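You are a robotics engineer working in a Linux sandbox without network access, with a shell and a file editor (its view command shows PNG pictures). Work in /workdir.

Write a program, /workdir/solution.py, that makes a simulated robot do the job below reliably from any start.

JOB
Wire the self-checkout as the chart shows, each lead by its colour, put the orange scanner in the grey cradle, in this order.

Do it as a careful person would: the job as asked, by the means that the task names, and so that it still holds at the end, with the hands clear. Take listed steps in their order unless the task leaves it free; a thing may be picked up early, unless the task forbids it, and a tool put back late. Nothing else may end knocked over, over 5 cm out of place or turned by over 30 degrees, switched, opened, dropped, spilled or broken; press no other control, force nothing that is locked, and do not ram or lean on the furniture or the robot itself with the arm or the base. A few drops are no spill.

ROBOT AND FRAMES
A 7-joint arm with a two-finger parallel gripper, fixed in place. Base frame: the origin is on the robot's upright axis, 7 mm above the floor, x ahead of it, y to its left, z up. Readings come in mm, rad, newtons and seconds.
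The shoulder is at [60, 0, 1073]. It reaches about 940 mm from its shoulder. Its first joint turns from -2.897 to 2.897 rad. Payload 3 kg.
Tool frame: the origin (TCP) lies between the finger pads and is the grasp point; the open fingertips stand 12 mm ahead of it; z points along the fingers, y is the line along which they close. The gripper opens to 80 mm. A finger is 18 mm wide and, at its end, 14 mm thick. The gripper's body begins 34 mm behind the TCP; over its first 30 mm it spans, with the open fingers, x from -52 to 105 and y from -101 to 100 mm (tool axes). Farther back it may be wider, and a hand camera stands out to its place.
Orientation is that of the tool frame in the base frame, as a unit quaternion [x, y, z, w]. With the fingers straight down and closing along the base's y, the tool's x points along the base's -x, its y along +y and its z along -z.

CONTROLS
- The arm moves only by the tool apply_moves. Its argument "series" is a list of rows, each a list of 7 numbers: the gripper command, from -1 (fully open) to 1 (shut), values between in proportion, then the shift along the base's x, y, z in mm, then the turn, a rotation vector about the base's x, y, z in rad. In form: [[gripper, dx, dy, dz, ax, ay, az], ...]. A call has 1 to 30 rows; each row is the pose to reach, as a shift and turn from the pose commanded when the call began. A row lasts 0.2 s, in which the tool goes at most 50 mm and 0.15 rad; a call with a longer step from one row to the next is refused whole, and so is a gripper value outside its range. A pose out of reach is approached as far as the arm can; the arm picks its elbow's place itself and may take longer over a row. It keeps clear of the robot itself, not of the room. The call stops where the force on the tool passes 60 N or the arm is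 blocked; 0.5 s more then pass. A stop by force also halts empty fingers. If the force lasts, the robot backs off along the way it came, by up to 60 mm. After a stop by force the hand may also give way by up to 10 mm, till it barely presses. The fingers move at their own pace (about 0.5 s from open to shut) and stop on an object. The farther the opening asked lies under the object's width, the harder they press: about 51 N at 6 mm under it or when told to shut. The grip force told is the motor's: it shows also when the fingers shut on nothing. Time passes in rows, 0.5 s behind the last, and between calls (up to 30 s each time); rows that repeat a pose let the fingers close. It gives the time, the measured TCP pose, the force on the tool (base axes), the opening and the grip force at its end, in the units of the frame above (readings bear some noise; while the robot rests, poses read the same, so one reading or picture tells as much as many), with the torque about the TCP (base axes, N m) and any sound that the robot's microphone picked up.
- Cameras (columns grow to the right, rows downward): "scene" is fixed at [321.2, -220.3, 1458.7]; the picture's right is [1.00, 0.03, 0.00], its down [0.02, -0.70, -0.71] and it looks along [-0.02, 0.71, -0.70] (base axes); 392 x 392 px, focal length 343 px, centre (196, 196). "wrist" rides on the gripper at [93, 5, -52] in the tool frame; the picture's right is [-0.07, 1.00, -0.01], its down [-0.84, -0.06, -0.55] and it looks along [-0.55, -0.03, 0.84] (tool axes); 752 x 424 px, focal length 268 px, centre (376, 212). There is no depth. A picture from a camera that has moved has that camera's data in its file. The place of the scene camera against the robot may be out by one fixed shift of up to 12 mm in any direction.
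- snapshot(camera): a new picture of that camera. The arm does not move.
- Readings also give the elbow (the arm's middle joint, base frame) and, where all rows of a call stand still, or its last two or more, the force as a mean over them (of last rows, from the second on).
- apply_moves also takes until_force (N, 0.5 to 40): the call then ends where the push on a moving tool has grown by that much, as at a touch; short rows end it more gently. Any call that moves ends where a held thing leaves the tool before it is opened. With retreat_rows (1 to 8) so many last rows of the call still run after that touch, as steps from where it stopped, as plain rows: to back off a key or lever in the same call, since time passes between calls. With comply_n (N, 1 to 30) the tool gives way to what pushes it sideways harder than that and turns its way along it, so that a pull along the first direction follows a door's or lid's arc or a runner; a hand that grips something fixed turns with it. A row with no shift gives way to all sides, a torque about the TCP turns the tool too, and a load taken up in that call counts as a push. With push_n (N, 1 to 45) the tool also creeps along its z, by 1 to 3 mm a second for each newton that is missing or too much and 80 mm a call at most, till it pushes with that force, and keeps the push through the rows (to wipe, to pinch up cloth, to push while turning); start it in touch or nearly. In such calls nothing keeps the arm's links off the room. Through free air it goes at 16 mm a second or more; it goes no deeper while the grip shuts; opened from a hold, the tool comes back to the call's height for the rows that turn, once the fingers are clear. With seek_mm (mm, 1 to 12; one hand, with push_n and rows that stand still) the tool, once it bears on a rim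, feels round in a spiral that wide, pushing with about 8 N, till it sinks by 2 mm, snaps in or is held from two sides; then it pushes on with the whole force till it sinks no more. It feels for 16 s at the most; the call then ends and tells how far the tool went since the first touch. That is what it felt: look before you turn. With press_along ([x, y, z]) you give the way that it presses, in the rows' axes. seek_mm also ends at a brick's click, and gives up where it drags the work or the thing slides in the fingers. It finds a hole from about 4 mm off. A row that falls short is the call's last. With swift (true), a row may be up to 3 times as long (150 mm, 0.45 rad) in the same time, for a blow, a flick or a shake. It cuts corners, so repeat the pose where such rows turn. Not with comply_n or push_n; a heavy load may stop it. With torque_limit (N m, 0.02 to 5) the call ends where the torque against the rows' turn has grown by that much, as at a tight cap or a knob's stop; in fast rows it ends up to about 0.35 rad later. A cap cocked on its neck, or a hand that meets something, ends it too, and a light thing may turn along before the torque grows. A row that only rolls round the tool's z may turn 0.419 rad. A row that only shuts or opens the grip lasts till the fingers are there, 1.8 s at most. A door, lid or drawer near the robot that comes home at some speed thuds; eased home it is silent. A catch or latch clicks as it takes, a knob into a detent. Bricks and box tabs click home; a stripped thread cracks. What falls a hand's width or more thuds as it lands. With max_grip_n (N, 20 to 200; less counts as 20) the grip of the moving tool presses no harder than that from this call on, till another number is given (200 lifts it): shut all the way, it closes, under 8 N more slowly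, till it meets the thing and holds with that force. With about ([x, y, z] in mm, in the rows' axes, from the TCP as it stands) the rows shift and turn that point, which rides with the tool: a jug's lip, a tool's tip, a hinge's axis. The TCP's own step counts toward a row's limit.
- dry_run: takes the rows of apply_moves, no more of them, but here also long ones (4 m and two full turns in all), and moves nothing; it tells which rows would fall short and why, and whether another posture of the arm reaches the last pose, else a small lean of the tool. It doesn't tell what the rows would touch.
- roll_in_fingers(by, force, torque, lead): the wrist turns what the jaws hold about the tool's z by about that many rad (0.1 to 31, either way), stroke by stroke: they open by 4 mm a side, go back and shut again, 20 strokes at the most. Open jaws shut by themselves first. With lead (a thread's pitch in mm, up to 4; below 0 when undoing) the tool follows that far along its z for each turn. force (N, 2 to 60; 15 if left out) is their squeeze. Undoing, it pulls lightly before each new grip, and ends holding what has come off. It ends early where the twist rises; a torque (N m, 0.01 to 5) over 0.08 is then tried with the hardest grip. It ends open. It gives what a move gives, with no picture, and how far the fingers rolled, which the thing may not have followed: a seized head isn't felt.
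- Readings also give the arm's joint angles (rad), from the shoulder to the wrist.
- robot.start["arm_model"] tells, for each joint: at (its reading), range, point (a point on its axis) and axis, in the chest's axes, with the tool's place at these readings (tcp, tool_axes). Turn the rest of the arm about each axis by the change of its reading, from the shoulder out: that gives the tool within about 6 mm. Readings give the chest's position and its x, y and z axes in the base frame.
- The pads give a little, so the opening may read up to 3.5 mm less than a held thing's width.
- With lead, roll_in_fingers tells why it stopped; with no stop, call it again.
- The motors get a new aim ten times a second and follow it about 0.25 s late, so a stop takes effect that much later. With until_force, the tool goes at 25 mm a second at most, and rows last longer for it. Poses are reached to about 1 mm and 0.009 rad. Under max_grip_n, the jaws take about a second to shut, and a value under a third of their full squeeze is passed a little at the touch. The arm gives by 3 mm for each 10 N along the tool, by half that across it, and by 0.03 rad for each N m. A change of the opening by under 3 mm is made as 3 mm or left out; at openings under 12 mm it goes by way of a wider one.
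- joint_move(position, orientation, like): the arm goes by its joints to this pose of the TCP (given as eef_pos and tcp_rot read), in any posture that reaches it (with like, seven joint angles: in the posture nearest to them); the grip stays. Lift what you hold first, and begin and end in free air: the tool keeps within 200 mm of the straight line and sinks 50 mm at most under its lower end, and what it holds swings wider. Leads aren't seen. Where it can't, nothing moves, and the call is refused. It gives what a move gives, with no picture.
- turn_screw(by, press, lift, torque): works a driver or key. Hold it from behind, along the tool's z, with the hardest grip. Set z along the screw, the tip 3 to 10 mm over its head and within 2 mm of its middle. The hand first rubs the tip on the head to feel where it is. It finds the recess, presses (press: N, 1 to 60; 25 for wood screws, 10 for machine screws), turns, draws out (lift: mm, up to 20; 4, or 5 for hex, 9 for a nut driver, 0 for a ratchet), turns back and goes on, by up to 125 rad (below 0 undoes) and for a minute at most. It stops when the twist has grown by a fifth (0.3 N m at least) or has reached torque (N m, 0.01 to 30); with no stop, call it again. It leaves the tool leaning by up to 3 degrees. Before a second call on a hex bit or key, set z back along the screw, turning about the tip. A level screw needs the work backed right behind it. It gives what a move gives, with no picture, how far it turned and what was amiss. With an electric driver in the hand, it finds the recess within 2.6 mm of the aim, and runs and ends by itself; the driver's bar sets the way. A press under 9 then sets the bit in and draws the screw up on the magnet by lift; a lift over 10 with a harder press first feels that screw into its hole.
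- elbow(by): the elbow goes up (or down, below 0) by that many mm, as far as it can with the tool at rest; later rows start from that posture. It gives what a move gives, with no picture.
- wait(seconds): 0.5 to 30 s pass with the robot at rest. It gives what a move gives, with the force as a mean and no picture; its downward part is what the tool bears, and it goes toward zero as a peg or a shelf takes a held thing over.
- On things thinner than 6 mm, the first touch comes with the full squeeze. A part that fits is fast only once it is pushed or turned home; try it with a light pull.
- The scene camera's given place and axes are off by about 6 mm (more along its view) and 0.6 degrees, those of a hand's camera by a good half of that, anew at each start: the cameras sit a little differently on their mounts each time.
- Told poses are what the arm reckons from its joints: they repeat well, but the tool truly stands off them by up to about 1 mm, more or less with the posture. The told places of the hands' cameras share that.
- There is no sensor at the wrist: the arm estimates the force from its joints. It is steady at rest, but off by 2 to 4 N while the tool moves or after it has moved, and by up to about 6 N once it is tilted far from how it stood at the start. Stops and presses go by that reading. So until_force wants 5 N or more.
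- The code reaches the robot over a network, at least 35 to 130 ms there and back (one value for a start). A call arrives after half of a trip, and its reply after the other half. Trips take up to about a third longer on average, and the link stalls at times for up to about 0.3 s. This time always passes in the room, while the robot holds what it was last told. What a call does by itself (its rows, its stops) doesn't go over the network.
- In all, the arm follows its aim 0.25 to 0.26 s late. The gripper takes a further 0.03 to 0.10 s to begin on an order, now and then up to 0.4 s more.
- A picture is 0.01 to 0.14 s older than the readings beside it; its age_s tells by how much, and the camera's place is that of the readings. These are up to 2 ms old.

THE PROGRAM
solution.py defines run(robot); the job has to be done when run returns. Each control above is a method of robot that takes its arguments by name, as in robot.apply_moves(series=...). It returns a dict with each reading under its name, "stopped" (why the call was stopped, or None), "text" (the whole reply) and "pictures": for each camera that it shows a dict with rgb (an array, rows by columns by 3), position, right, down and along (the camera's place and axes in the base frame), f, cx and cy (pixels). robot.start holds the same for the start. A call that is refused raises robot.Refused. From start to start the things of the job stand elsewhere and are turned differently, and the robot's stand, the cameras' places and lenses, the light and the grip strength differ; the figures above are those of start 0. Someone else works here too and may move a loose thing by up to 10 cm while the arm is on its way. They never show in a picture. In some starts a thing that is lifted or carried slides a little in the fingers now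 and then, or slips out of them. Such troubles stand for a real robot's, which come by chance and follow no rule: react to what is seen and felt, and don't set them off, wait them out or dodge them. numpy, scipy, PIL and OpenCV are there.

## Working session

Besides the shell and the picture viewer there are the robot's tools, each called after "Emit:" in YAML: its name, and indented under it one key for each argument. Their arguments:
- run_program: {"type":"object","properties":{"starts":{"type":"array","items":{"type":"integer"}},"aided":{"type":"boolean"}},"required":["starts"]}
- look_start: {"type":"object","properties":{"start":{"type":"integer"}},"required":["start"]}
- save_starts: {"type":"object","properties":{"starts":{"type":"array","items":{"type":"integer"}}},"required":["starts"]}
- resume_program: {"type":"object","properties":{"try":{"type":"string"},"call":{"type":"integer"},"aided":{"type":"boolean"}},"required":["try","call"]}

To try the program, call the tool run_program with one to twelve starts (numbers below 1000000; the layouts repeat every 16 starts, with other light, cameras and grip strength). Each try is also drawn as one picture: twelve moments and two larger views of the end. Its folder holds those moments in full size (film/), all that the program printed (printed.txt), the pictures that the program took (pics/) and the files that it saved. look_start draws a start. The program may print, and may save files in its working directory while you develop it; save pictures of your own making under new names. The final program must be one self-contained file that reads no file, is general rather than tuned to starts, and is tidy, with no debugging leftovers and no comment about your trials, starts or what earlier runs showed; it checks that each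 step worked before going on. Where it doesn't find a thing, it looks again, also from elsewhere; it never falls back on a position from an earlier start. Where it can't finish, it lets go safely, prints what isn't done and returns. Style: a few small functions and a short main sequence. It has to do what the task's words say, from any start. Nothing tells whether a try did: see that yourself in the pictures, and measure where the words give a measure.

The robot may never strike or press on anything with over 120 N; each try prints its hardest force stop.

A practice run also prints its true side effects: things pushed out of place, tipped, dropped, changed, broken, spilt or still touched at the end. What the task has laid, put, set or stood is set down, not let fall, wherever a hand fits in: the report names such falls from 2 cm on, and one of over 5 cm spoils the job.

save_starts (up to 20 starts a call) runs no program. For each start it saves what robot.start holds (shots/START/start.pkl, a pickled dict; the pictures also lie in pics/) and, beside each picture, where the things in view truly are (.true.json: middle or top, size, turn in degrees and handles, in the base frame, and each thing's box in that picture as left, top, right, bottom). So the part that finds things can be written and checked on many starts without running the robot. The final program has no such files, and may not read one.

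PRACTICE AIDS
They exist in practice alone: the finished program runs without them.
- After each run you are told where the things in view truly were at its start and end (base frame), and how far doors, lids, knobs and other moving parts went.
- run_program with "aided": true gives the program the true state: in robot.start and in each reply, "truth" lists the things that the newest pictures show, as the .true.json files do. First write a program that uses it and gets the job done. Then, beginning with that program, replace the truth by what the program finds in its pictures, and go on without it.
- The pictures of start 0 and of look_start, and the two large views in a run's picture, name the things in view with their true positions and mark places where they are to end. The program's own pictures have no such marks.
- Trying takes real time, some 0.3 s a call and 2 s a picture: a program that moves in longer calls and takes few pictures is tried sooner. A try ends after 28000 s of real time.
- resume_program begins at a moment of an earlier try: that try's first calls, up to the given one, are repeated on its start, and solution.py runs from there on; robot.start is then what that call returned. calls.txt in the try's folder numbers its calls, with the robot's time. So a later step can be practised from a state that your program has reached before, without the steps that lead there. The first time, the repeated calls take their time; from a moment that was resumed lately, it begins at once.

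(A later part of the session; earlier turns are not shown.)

View /workdir/v/a.png

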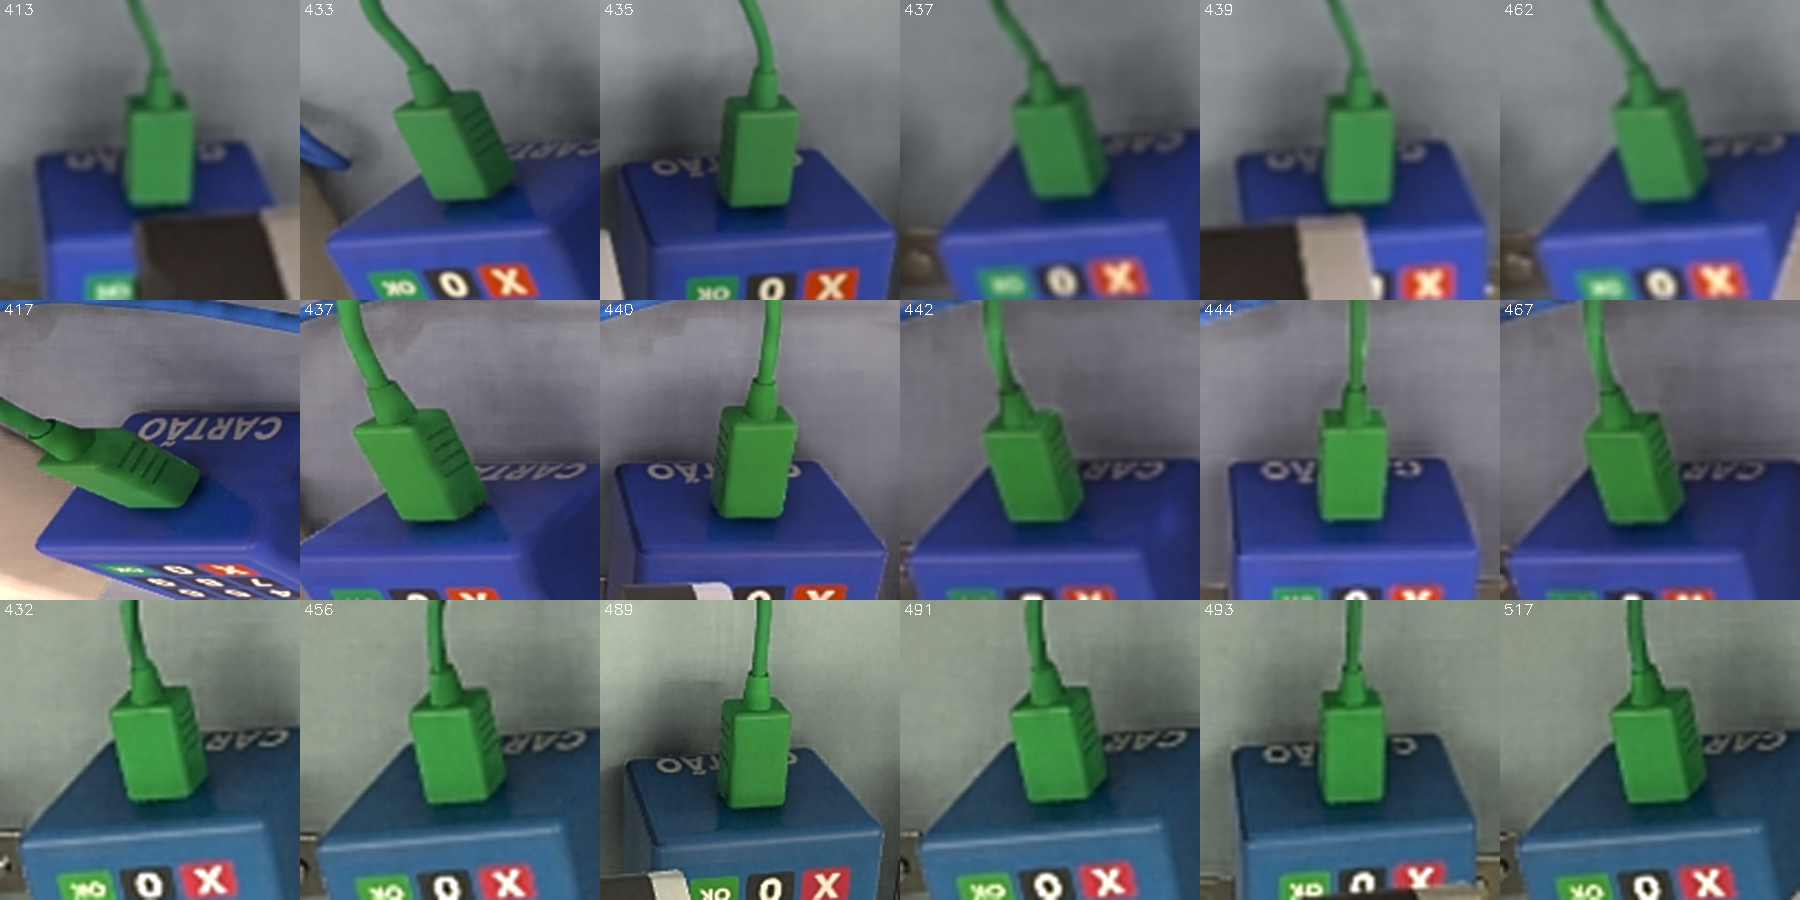

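View /workdir/v/b.png

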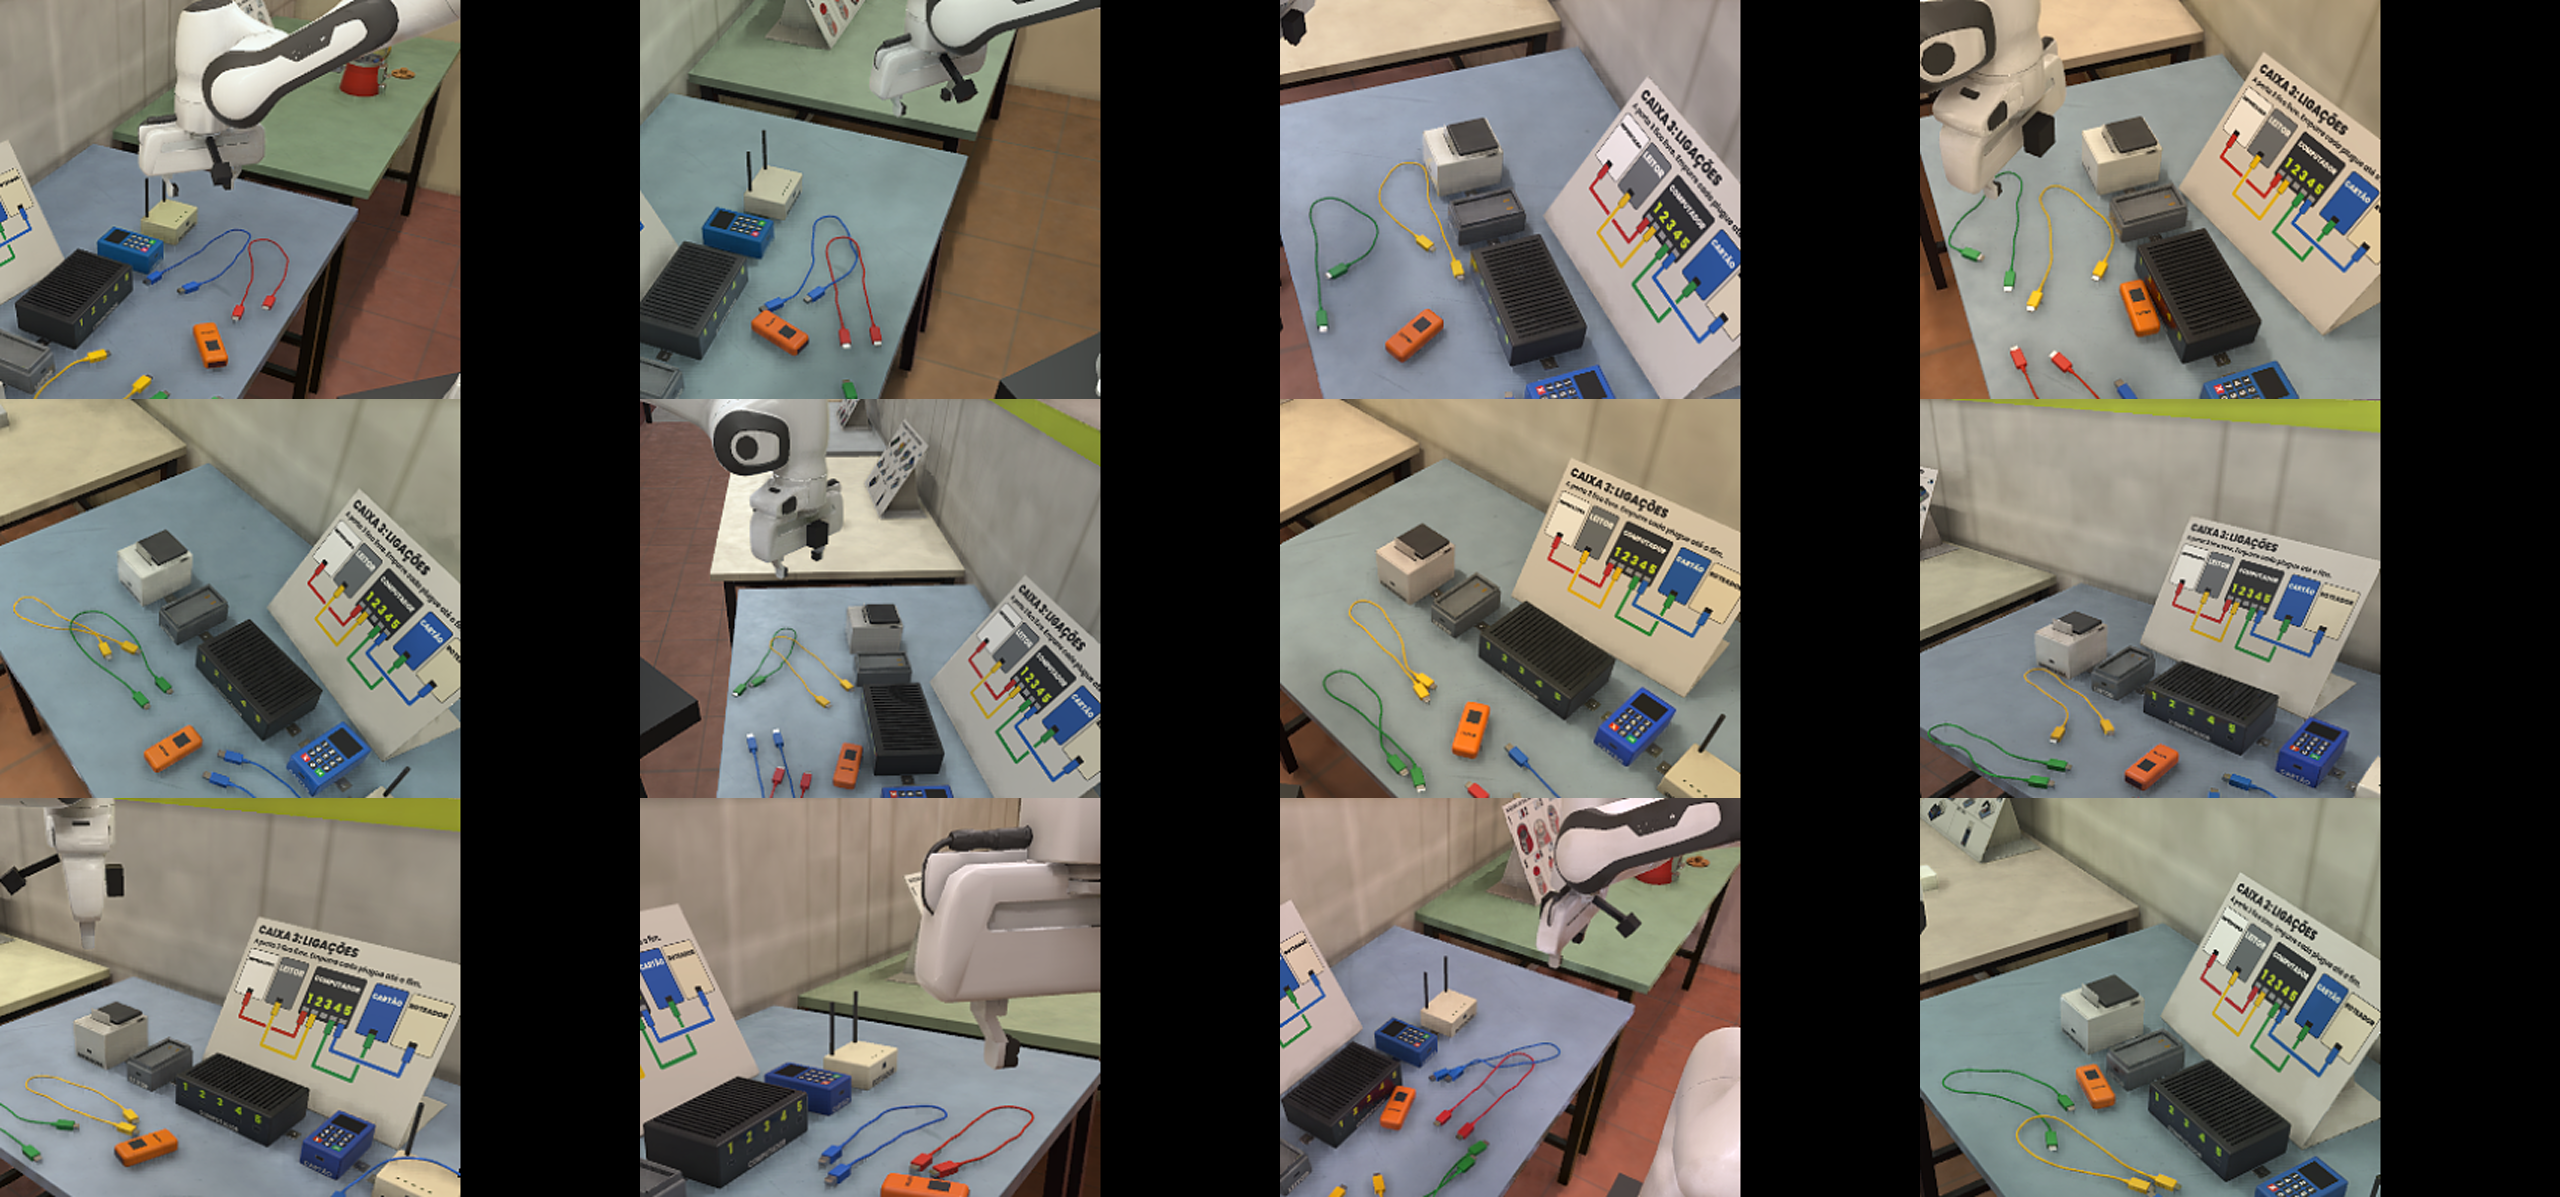

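```bash
cd /workdir && sed -n 1,520p solution.py
```

```text
"""Wire the self-checkout as its chart shows, then put the scanner in its cradle.

The hand camera finds the sockets and reads the chart. Each plug is found anew,
towed into the open if need be, and pushed into its socket till it snaps or
withstands a light pull. The scanner waits at the table's end till the leads are in.

Lengths are in mm, angles in rad. The "bench" frame has its origin on the table
under the computer's middle socket, x along the row of devices to the right,
y into the sockets and z up.
"""
from collections import Counter, namedtuple
from contextlib import suppress
from functools import cache
from itertools import combinations, groupby, pairwise, product

import cv2
import numpy as np
from scipy import ndimage
from scipy.optimize import least_squares
from scipy.spatial.transform import Rotation

X, Y, Z = np.eye(3)
DEG = np.pi / 180


class Trouble(Exception):
    """A step did not work."""


class NoRoom(Trouble):
    """The hand does not fit where a step needs it."""


# ---------------------------------------------------------------- poses

def turn(vector):
    return cv2.Rodrigues(np.asarray(vector, float))[0]


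def rotvec(matrix):
    return Rotation.from_matrix(matrix).as_rotvec()


def norm(vector):
    return np.linalg.norm(vector, axis=-1)


def heading(vector):
    return np.arctan2(vector[1], vector[0])


def wrap(angle):
    return (angle + np.pi) % (2 * np.pi) - np.pi


class Pose:
    """A rigid placement; calling it carries points into the outer frame."""

    def __init__(self, p=(0, 0, 0), R=np.eye(3)):
        self.p, self.R = np.array(p, float), np.array(R, float)

    def __call__(self, points):
        return np.asarray(points) @ self.R.T + self.p

    def __matmul__(self, other):
        return Pose(self(other.p), self.R @ other.R)

    def inv(self):
        return Pose(-self.p @ self.R, self.R.T)

    def shifted(self, by):
        return Pose(self.p + by, self.R)


def hand(yaw, tilt=0.0, lean=0.0):
    """Tool axes, fingers down: the camera's side faces yaw and the fingers tilt that way."""
    return turn(yaw * Z) @ turn(lean * X) @ turn(-tilt * Y) @ np.diag([1, -1, -1])


# ---------------------------------------------------------------- the arm

class Picture:
    """A picture of the hand camera with the camera's pose."""

    def __init__(self, data, pose):
        self.rgb, self.f, self.pose = data["rgb"], data["f"], pose
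        self.centre = np.array([data["cx"], data["cy"]]) - 0.5

    def pixels(self, points, pose=None):
        seen = (pose or self.pose).inv()(points)
        return seen[..., :2] / np.maximum(seen[..., 2:], 1) * self.f + self.centre

    def on_level(self, pixels, z):
        """Where the pixels' rays meet the level plane at height z."""
        flat = (np.asarray(pixels) - self.centre) / self.f
        rays = np.concatenate([flat, np.ones_like(flat[..., :1])], -1) @ self.pose.R.T
        return self.pose.p + rays * (z - self.pose.p[2]) / rays[..., 2:]

    def sample(self, image, grid, outside=0):
        """The image's values at a 2-D grid of points in space."""
        at = self.pixels(grid).astype(np.float32)
        return cv2.remap(image, at[..., 0], at[..., 1], cv2.INTER_LINEAR, borderValue=outside)


class Arm:
    """The robot, moved and read in a frame of choice (at first its base frame)."""

    def __init__(self, robot):
        self.robot, self.reading = robot, robot.start
        self.model = {key: np.array(value) for key, value in robot.start["arm_model"].items()}
        self.chest = Pose(robot.start["chest position"], np.transpose(robot.start["chest axes"]))
        self.frame, self.camera_fix, self.opening, self.heard = Pose(), Pose(), 80, Counter()
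        self.aim = self.pose
        self.mount = self.pose.inv() @ self.told_camera(robot.start["pictures"]["wrist"])

    @property
    def pose(self):
        R = Rotation.from_quat(self.reading["tcp_rot"]).as_matrix()
        return self.frame.inv() @ Pose(self.reading["eef_pos"], R)

    @property
    def commanded(self):
        return self.frame.inv() @ self.aim

    @property
    def force(self):
        return self.reading["force"] @ self.frame.R

    @property
    def width(self):
        return self.reading["grip_width"]

    @property
    def shoulder(self):
        return self.frame.inv()(self.chest(self.model["point"][0]))

    def told_camera(self, data):
        axes = np.column_stack([data["right"], data["down"], data["along"]])
        return self.frame.inv() @ Pose(data["position"], turn(rotvec(axes)))

    def look(self):
        data = self.robot.snapshot(camera="wrist")["pictures"]["wrist"]
        return Picture(data, self.told_camera(data) @ self.camera_fix)

    def aimed(self, target, R, distance):
        """The tool pose with axes R whose camera looks at the target from that far."""
        return Pose(target - R @ self.mount(distance * Z), R)

    def kinematics(self, joints):
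        """The tool's pose in the chest's frame, and its Jacobian."""
        link, points, axes = Pose(), [], []
        for angle, point, axis in zip(joints - self.model["at"], self.model["point"], self.model["axis"]):
            points.append(link(point))
            axes.append(link.R @ axis)
            R = turn(angle * axis)
            link = link @ Pose(point - R @ point, R)
        tool = link @ Pose(self.model["tcp"], self.model["tool_axes"].T)
        return tool, np.vstack([np.cross(axes, tool.p - points).T, np.transpose(axes)])

    def bearing_and_roll(self, pose):
        """About how far the first joint, and the last from the middle of its range, turn for the pose."""
        goal = self.chest.inv() @ self.frame @ pose
        bearing = heading(goal.p - self.model["point"][0])
        return bearing, wrap(bearing - heading(-goal.R[:, 0]) - self.model["range"][6].mean())

    def swing(self, start, goal):
        """The turn about the vertical between two poses, the way round that the wrist can go."""
        bearing, roll = np.subtract(self.bearing_and_roll(goal), self.bearing_and_roll(start))
        return bearing - roll

    def posture(self, pose, margin=0.12):
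        """Joint angles for the pose, elbow up and clear of the joints' ends, or None."""
        goal = self.chest.inv() @ self.frame @ pose
        low, high = (self.model["range"] + [margin, -margin]).T
        low[3] = 0.6
        bearing, roll = self.bearing_and_roll(pose)
        liked = np.clip([bearing, 0.6, 0, 2.1, 0, 0.4, roll + (low[6] + high[6]) / 2], low + 0.2, high - 0.2)
        weight, ease = np.repeat([1, 200], 3), np.array([0.3, 0.1, 1, 0.1, 0.5, 0.1, 0.3])

        def misfit(joints):
            tool = self.kinematics(joints)[0]
            return weight * np.r_[tool.p - goal.p, rotvec(tool.R @ goal.R.T)]

        fit = least_squares(
            lambda q: np.r_[misfit(q), ease * (q - liked)], liked,
            lambda q: np.vstack([weight[:, None] * self.kinematics(q)[1], np.diag(ease)]),
            bounds=(low, high), max_nfev=60, ftol=1e-3)
        return fit.x if norm(misfit(fit.x)) < 0.5 else None

    def reaches(self, *poses):
        return all(self.posture(pose) is not None for pose in poses)

    def call(self, control, path, **arguments):
        """Run a control along the path and note the pose it leaves commanded; tells whether it got to the end."""
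        try:
            self.reading = control(**arguments)
        except self.robot.Refused as refusal:
            raise Trouble(f"a move was refused ({refusal})")
        text = self.reading["text"]
        self.heard.update(text.partition("heard:")[2].partition("\n")[0].replace(",", " ").split())
        arrived = not self.reading["stopped"] and "out of reach" not in text
        self.aim = path[-1] if arrived else self.frame @ self.pose
        if "on the row's line" in text:
            line = [Pose(p, last.R) for first, last in pairwise(path) for p in np.linspace(first.p, last.p, 20)]
            self.aim = min(line, key=lambda pose: norm(pose.p - self.aim.p))
        return arrived

    def travel(self, pose):
        """Go through free air by the joints, into an easy posture; where they find no way, go straight."""
        joints, goal, start = self.posture(pose), self.frame @ pose, self.pose
        if joints is None:
            raise Trouble("a pose is out of reach")
        try:
            arrived = self.call(self.robot.joint_move, [goal], position=goal.p.tolist(), like=joints.tolist(),
                                orientation=Rotation.from_matrix(goal.R).as_quat().tolist())
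        except Trouble:
            arrived = self.move(Pose((start.p + pose.p) / 2, turn(self.swing(start, pose) / 2 * Z) @ start.R), pose)
        if not arrived:
            raise Trouble("the arm was stopped on its way")
        if norm(self.pose.p - pose.p) > 1.5:
            self.move(pose)

    def move(self, *poses, step=40, rest=0, **options):
        """Go straight from pose to pose, by at most step a row; tells whether it ran to the end."""
        path = [self.aim]
        for pose in poses:
            last, goal = path[-1], self.frame @ pose
            shift, swing = goal.p - last.p, rotvec(goal.R @ last.R.T)
            count = int(max(norm(shift) / step, norm(swing) / 0.13)) + 1
            parts = np.arange(1, count + 1) / count
            path += [Pose(last.p + part * shift, turn(part * swing) @ last.R) for part in parts]
        path += path[-1:] * rest
        for first in range(0, len(path) - 1, 30):
            start, *stretch = path[first:first + 31]
            rows = [[1 - self.opening / 40, *(pose.p - start.p), *rotvec(pose.R @ start.R.T)] for pose in stretch]
            if not self.call(self.robot.apply_moves, [start, *stretch], series=np.array(rows).tolist(), **options):
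                return False
        return True

    def go(self, *poses, **options):
        """A move that has to run to its end."""
        if not self.move(*poses, **options):
            raise Trouble(f"a move ended early ({self.reading['stopped']})")

    def grip(self, opening, **options):
        self.opening = opening
        return self.move(self.commanded, **options)


# ---------------------------------------------------------------- the row of devices

SOCKETS = ("printer", "reader", "port 1", "port 2", "port 3", "port 4", "port 5", "card terminal", "router")
SOCKET_SPACING = np.array([-345, -200, -80, -40, 0, 40, 80, 200, 345])  # about where to search
SOCKET_HEIGHT, DIGIT_HEIGHT = 30, 50


def plane_grid(origin, across, down, xs, ys):
    return origin + xs[None, :, None] * across + ys[:, None, None] * down


def digit_spots(picture):
    """Pixels of small lime spots on a dark ground."""
    rgb = cv2.GaussianBlur(picture.rgb.astype(np.float32), (0, 0), 1)
    red, green, blue = cv2.split(rgb)
    lime = cv2.morphologyEx(np.maximum(np.minimum(green, 1.4 * red) - blue, 0), cv2.MORPH_TOPHAT, np.ones((21, 21)))
    *_, stats, centres = cv2.connectedComponentsWithStats(np.uint8((lime > 32) & (green > 0.75 * red)))
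    spots, usual = [], np.median(green)
    for (x, y, w, h, area), centre in zip(stats[1:], centres[1:]):
        around = green[max(y - 4, 0):y + h + 4, max(x - 4, 0):x + w + 4]
        if 4 <= area < 900 and max(w, h) < 50 and np.percentile(around, 45) < 0.62 * usual:
            spots.append(centre)
    return np.reshape(spots, (-1, 2))


def bench_from_digits(picture):
    """The bench frame, roughly, from the computer's five evenly spaced port numbers; or None."""
    eye = picture.pose.p
    spots = picture.on_level(digit_spots(picture), eye[2] - 1) - eye
    best, least = None, 0.03
    for first, last in combinations(spots, 2):
        span = norm(last - first)
        gaps = norm(np.linspace(first, last, 5)[:, None] - spots) / span
        row, misfit = spots[gaps.argmin(1)], gaps.min(1).max()
        middle = row.mean(0) * np.ptp(SOCKET_SPACING[2:7]) / span
        if misfit < least and 100 < norm(middle) < 900:
            right = (last - first) * np.sign(np.cross(last - first, middle)[2])
            best, least = Pose(eye + middle - DIGIT_HEIGHT * Z, turn(heading(right) * Z)), misfit
    return best


def front_view(arm, x, swing, tilt, distance):
    """A picture of the devices' fronts, from the robot's side."""
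    arm.travel(arm.aimed([x, 0, SOCKET_HEIGHT], hand((swing - 90) * DEG, -tilt * DEG), distance))
    return arm.look()


def find_bench(arm):
    """Look around, first where the scene camera points, till the computer is seen."""
    scene, height = arm.robot.start["pictures"]["scene"], arm.shoulder[2] - 60
    watched = scene["position"] + scene["along"] * (height - 180 - scene["position"][2]) / scene["along"][2]
    for reach in (450, 550, 380):
        for offset in (0, -20, 20, -45, 45, -80, 80):
            bearing = heading(watched - arm.shoulder) + offset * DEG
            place = (arm.shoulder + turn(bearing * Z) @ X * reach) * [1, 1, 0] + height * Z
            try:
                arm.travel(Pose(place, hand(bearing + np.pi, -12 * DEG)))
                arm.frame = bench_from_digits(arm.look()) or Pose()
                if arm.frame.p.any():
                    closer = bench_from_digits(front_view(arm, 0, 0, 15, 270))
                    if closer:
                        arm.frame = arm.frame @ closer
                        return
            except Trouble:
                pass
            arm.frame = Pose()
    raise Trouble("the computer was not found")


def socket_pattern(tall, ground, pitch):
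    """A dark slot with a bright rim on a face of that brightness."""
    x, z = np.meshgrid(np.arange(-10, 10.01, pitch), np.arange(-7.5, 7.51, pitch))
    out = np.maximum(abs(x) - 6.9, abs(z) - (4.9 if tall else 3.1))
    pattern = np.interp(out, [-0.5, -0.25, 0.25, 0.5], [0, 1, 1, ground])
    return cv2.GaussianBlur(np.float32(pattern), (0, 0), 0.6 / pitch)


def spot_socket(picture, index, near, reach):
    """The pixel of the socket that lies about there, or None."""
    pitch = 0.25
    xs, zs = (np.arange(-half, half + 0.01, pitch) for half in (reach + 10, reach / 2 + 7.5))
    pixel = picture.pixels(near)
    if (abs(pixel - picture.centre) > picture.centre - 15).any() or norm(near - picture.pose.p) > 300:
        return None
    grey = np.sqrt(picture.rgb.astype(np.float32).mean(2) + picture.rgb.min(2))
    face = cv2.GaussianBlur(picture.sample(grey, plane_grid(near, X, Z, xs, zs)), (0, 0), 1)
    tall = SOCKETS[index] in ("port 5", "router")
    match = np.max([cv2.matchTemplate(face, socket_pattern(tall, ground, pitch), cv2.TM_CCOEFF_NORMED)
                    for ground in (0, 0.15, 0.4, 1.2)], 0)
    if match.max() < 0.7:
        return None
    row, column = ndimage.center_of_mass(np.maximum(match - match.max() + 0.04, 0))
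    return picture.pixels(near + (column * pitch - reach) * X + (row * pitch - reach / 2) * Z)


def adjust(sightings, expected):
    """Fit the sockets' places and the hand camera's mounting error to all sightings."""
    def unpack(values):
        return Pose(values[:3], turn(values[3:6] / 200)), expected + values[6:].reshape(-1, 3)

    def misfit(values):
        fix, sockets = unpack(values)
        errors = [picture.pixels(sockets[index], picture.pose @ fix) - pixel for picture, index, pixel in sightings]
        return np.r_[np.ravel(errors), 0.04 * values[:6], 0.01 * values[6:]]

    fit = least_squares(misfit, np.zeros(6 + expected.size), loss="soft_l1", f_scale=0.3)
    return *unpack(fit.x), norm(fit.fun[:2 * len(sightings)].reshape(-1, 2))


def survey(arm):
    """Measure all sockets, calibrate the hand camera on them and settle the bench frame."""
    expected = np.array([[x, 0.0, SOCKET_HEIGHT] for x in SOCKET_SPACING])
    views = [(0, 0, -8, 175), (0, 50, 12, 175), (-270, 28, 18, 190), (-270, -22, 18, 190), (-110, 0, 20, 190),
             (0, 0, 27, 170), (0, -50, 12, 175), (270, -28, 18, 190), (270, 22, 18, 190), (110, 0, 20, 190)]
    sightings = []
    for change in (0, 12, -12):
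        for x, swing, tilt, distance in views:
            try:
                picture = front_view(arm, x, swing + change, tilt, distance + abs(change))
            except Trouble:
                continue
            spots = [spot_socket(picture, index, near, 18) for index, near in enumerate(expected)]
            sightings += [(picture, index, spot) for index, spot in enumerate(spots) if spot is not None]
        errors = adjust(sightings, expected)[2]
        sightings = [sighting for sighting, error in zip(sightings, errors) if error < 1.5]
        if np.bincount([index for _, index, _ in sightings], minlength=len(SOCKETS)).min() >= 2:
            break
    else:
        raise Trouble("not all sockets were found")
    arm.camera_fix, sockets, _ = adjust(sightings, expected)
    slope = np.polyfit(sockets[:, 0], sockets[:, 1], 1)[0]
    settled = Pose(sockets[2:7].mean(0) - SOCKET_HEIGHT * Z, turn(np.arctan(slope) * Z))
    arm.frame = arm.frame @ settled
    return settled.inv()(sockets)


# ---------------------------------------------------------------- seeing plugs and the scanner

# Things go by their colour. Each has its x along its length, a plug's toward its metal tip.
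SCANNER = "orange"
LEADS = ("blue", "yellow", "red", "green")
HUES = {"blue": 110, "yellow": 293, "red": 350, "green": 232, "orange": 328}
HALF = dict(zip(HUES, np.array([(16, 8.5, 7), (16, 9, 6), (16, 9, 6), (16, 9, 6), (52, 22, 13)])))
TIP = {"blue": 13, "yellow": 9, "red": 9, "green": 9, "orange": 0}
TIP_TOP = {"blue": 4, "yellow": 3, "red": 3, "green": 3, "orange": 2}  # where the colour ends on the front
SURE = 0.45  # the least match of a thing that is there


def lattice(xs, ys, zs):
    return np.array(list(product(xs, ys, zs)), float).reshape(-1, 3)


def corners(half):
    return lattice(*np.outer(half, (-1, 1)))


def lying(colour, place, yaw):
    return Pose([place[0], place[1], HALF[colour][2]], turn(yaw * Z))


def chroma(rgb):
    """Hue and strength of colour as one complex number, whatever the brightness."""
    red, green, blue = np.moveaxis(np.float32(rgb), -1, 0)
    return (red - green + 1j * (blue - green)) / ((red + green + blue) / 3 + 15)


class Palette:
    """The colours of the table and the things in today's light, learnt from pixels of the table top."""

    def __init__(self, pixels):
        self.table, self.hues = np.median(pixels, (0, 1)), np.array(list(HUES.values())) * DEG
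        tints = self.tints(pixels)
        tints = tints[abs(tints) > 0.45]
        for _ in range(4):
            nearest = abs(wrap(np.angle(tints)[:, None] - self.hues)).argmin(1)
            self.hues = np.angle([tints[nearest == k].sum() + np.exp(1j * hue) for k, hue in enumerate(self.hues)])

    def tints(self, rgb):
        return chroma(rgb) - chroma(self.table)

    def masks(self, rgb):
        """For each colour, how far (0 to 1) each pixel has it."""
        tints = self.tints(cv2.GaussianBlur(rgb, (0, 0), 0.8))
        off = abs(wrap(np.angle(tints) - np.float32(self.hues)[:, None, None]))
        fits = (off == off.min(0)) & (off < 40 * DEG)
        return {colour: np.float32(np.clip(abs(tints) / (0.24 if colour == "blue" else 0.38) - 0.5, 0, 1) * fit)
                for colour, fit in zip(HUES, fits)}


@cache
def edge_points(colour):
    """Along a body's rounded edges: the rounding's centre and radius, the direction and the two faces."""
    edges = []
    for axis, a, b in product(range(3), (-1, 1), (-1, 1)):
        line, first, second = np.roll(np.eye(3), -axis, 0) * [[1], [a], [b]]
        corner = first + second
        for part in (np.linspace(-0.7, 0.7, 9), (-0.65, -0.5, 0.5, 0.65), (-0.4, 0, 0.4))[axis]:
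            radius = 7 if colour == SCANNER else 2 + 2 * corner[0]
            centre = (part * line + corner) * HALF[colour] - radius * corner
            if corner[0] > 0 > corner[2]:
                centre, radius = [HALF[colour][0], centre[1], TIP_TOP[colour]], 0
            edges.append((centre, [radius] * 3, line, first, second))
    return np.swapaxes(edges, 0, 1)


class View:
    """A picture sorted into the things' colours."""

    def __init__(self, picture, palette):
        self.picture, self.masks = picture, palette.masks(picture.rgb)

    def shows(self, colour, points):
        return self.picture.sample(self.masks[colour], points)

    def match(self, colour, places, axes, sharp=False):
        """How well the thing's outline fits the picture in each of many poses (1 at best)."""
        def shown(local, image=self.masks[colour]):
            return np.float32(self.picture.sample(image, local @ axes.transpose(0, 2, 1) + places[:, None]))

        def step(by, *image):
            return shown(centres + (radii - by) * out, *image) - shown(centres + (radii + by) * out, *image)

        centres, radii, lines, first, second = edge_points(colour)
        rays = np.einsum("nji,nj->ni", axes, self.picture.pose.p - places)[:, None] - centres
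        out = np.cross(lines, rays)
        faces = np.sign((rays * first).sum(2)) + np.sign((rays * second).sum(2))
        outline, crease = (faces == 0) * norm(out), (faces > 0) * (radii[:, 0] == 0)
        out *= (np.sign((out * (first + second)).sum(2)) / norm(out))[..., None]
        score = np.average(step(1) + step(3), 1, outline) / 2
        if sharp:
            abrupt = norm(step(0.35, self.picture.rgb)) / (norm(step(1.2, self.picture.rgb)) + 15)
            weights = outline + crease
            return 0.3 * score + 0.9 * (np.minimum(abrupt, 1) * weights).sum(1) / (weights.sum(1) + 6)
        if colour == SCANNER:
            return score
        cable, beyond = (shown(lattice(end * np.array([19, 22, 25, 28]), [0], [0])).mean(1) for end in (-1, 1.2))
        body = shown(lattice([-10, -5, 0, 5, 10], [-3, 3], [0])).mean(1)
        return 0.75 * score + 0.25 * (cable - 0.5 * beyond) + 0.5 * (body - 1)

    def fit(self, colour, pose, spread=(3, 3, 0, 0, 0, 0.1), sharp=False):
        """The best pose near the given one, and its match; spread is along and about the thing's axes."""
        noise, mean, scatter = np.random.default_rng(0), np.zeros(6), np.eye(6)
        count, rounds = (600, 14) if sharp else (100, 6)
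        for _ in range(rounds):
            trials = noise.multivariate_normal(mean, scatter, count) * np.sign(spread)
            shifts, turns = np.hsplit(trials * spread, 2)
            scores = self.match(colour, pose(shifts), pose.R @ Rotation.from_rotvec(turns).as_matrix(), sharp)
            best = trials[np.argsort(0.003 * norm(trials) ** 2 - scores)[:count // 10]]
            mean, scatter = best.mean(0), (best - mean).T @ (best - mean) / len(best)
        shift, twist = np.split(mean * spread, 2)
        return pose @ Pose(shift, turn(twist)), scores.max()

    def find(self, colour, edge):
        """The poses of that colour's things between the table's edge and the devices, the surest first."""
        half = HALF[colour]
        grid = plane_grid(half[2] * Z, X, Y, np.arange(-620, 620, 2.25), np.arange(edge + 4, 0, 2.25))
        cover = ndimage.uniform_filter(self.shows(colour, grid), round(0.8 * half[1]))
        seeds = grid[::2, ::2][cover[::2, ::2] > (0.5 if colour == SCANNER else 0.7)]
        seeds = seeds[::len(seeds) // 400 + 1]
        if not len(seeds):
            return []
        yaws, found, kept = np.arange(0, 360, 15) * DEG, [], []
        scores = np.array([self.match(colour, seeds, np.tile(turn(yaw * Z), (len(seeds), 1, 1))) for yaw in yaws])
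        while scores.max() > 0.15 and len(found) < 8:
            way, seed = np.unravel_index(scores.argmax(), scores.shape)
            found.append(self.fit(colour, lying(colour, seeds[seed], yaws[way]), [half[1] / 3] * 2 + [0, 0, 0, 0.15]))
            scores[np.ix_(abs(wrap(yaws - yaws[way])) < 0.8, norm(seeds - seeds[seed]) < 1.3 * half[1])] = 0
        for pose, score in sorted(found, key=lambda item: -item[1]):
            if score > SURE and pose.p[1] < -8 and all((abs(other.inv()(pose.p)) > 1.6 * half).any() for other in kept):
                kept.append(pose)
        return kept
```

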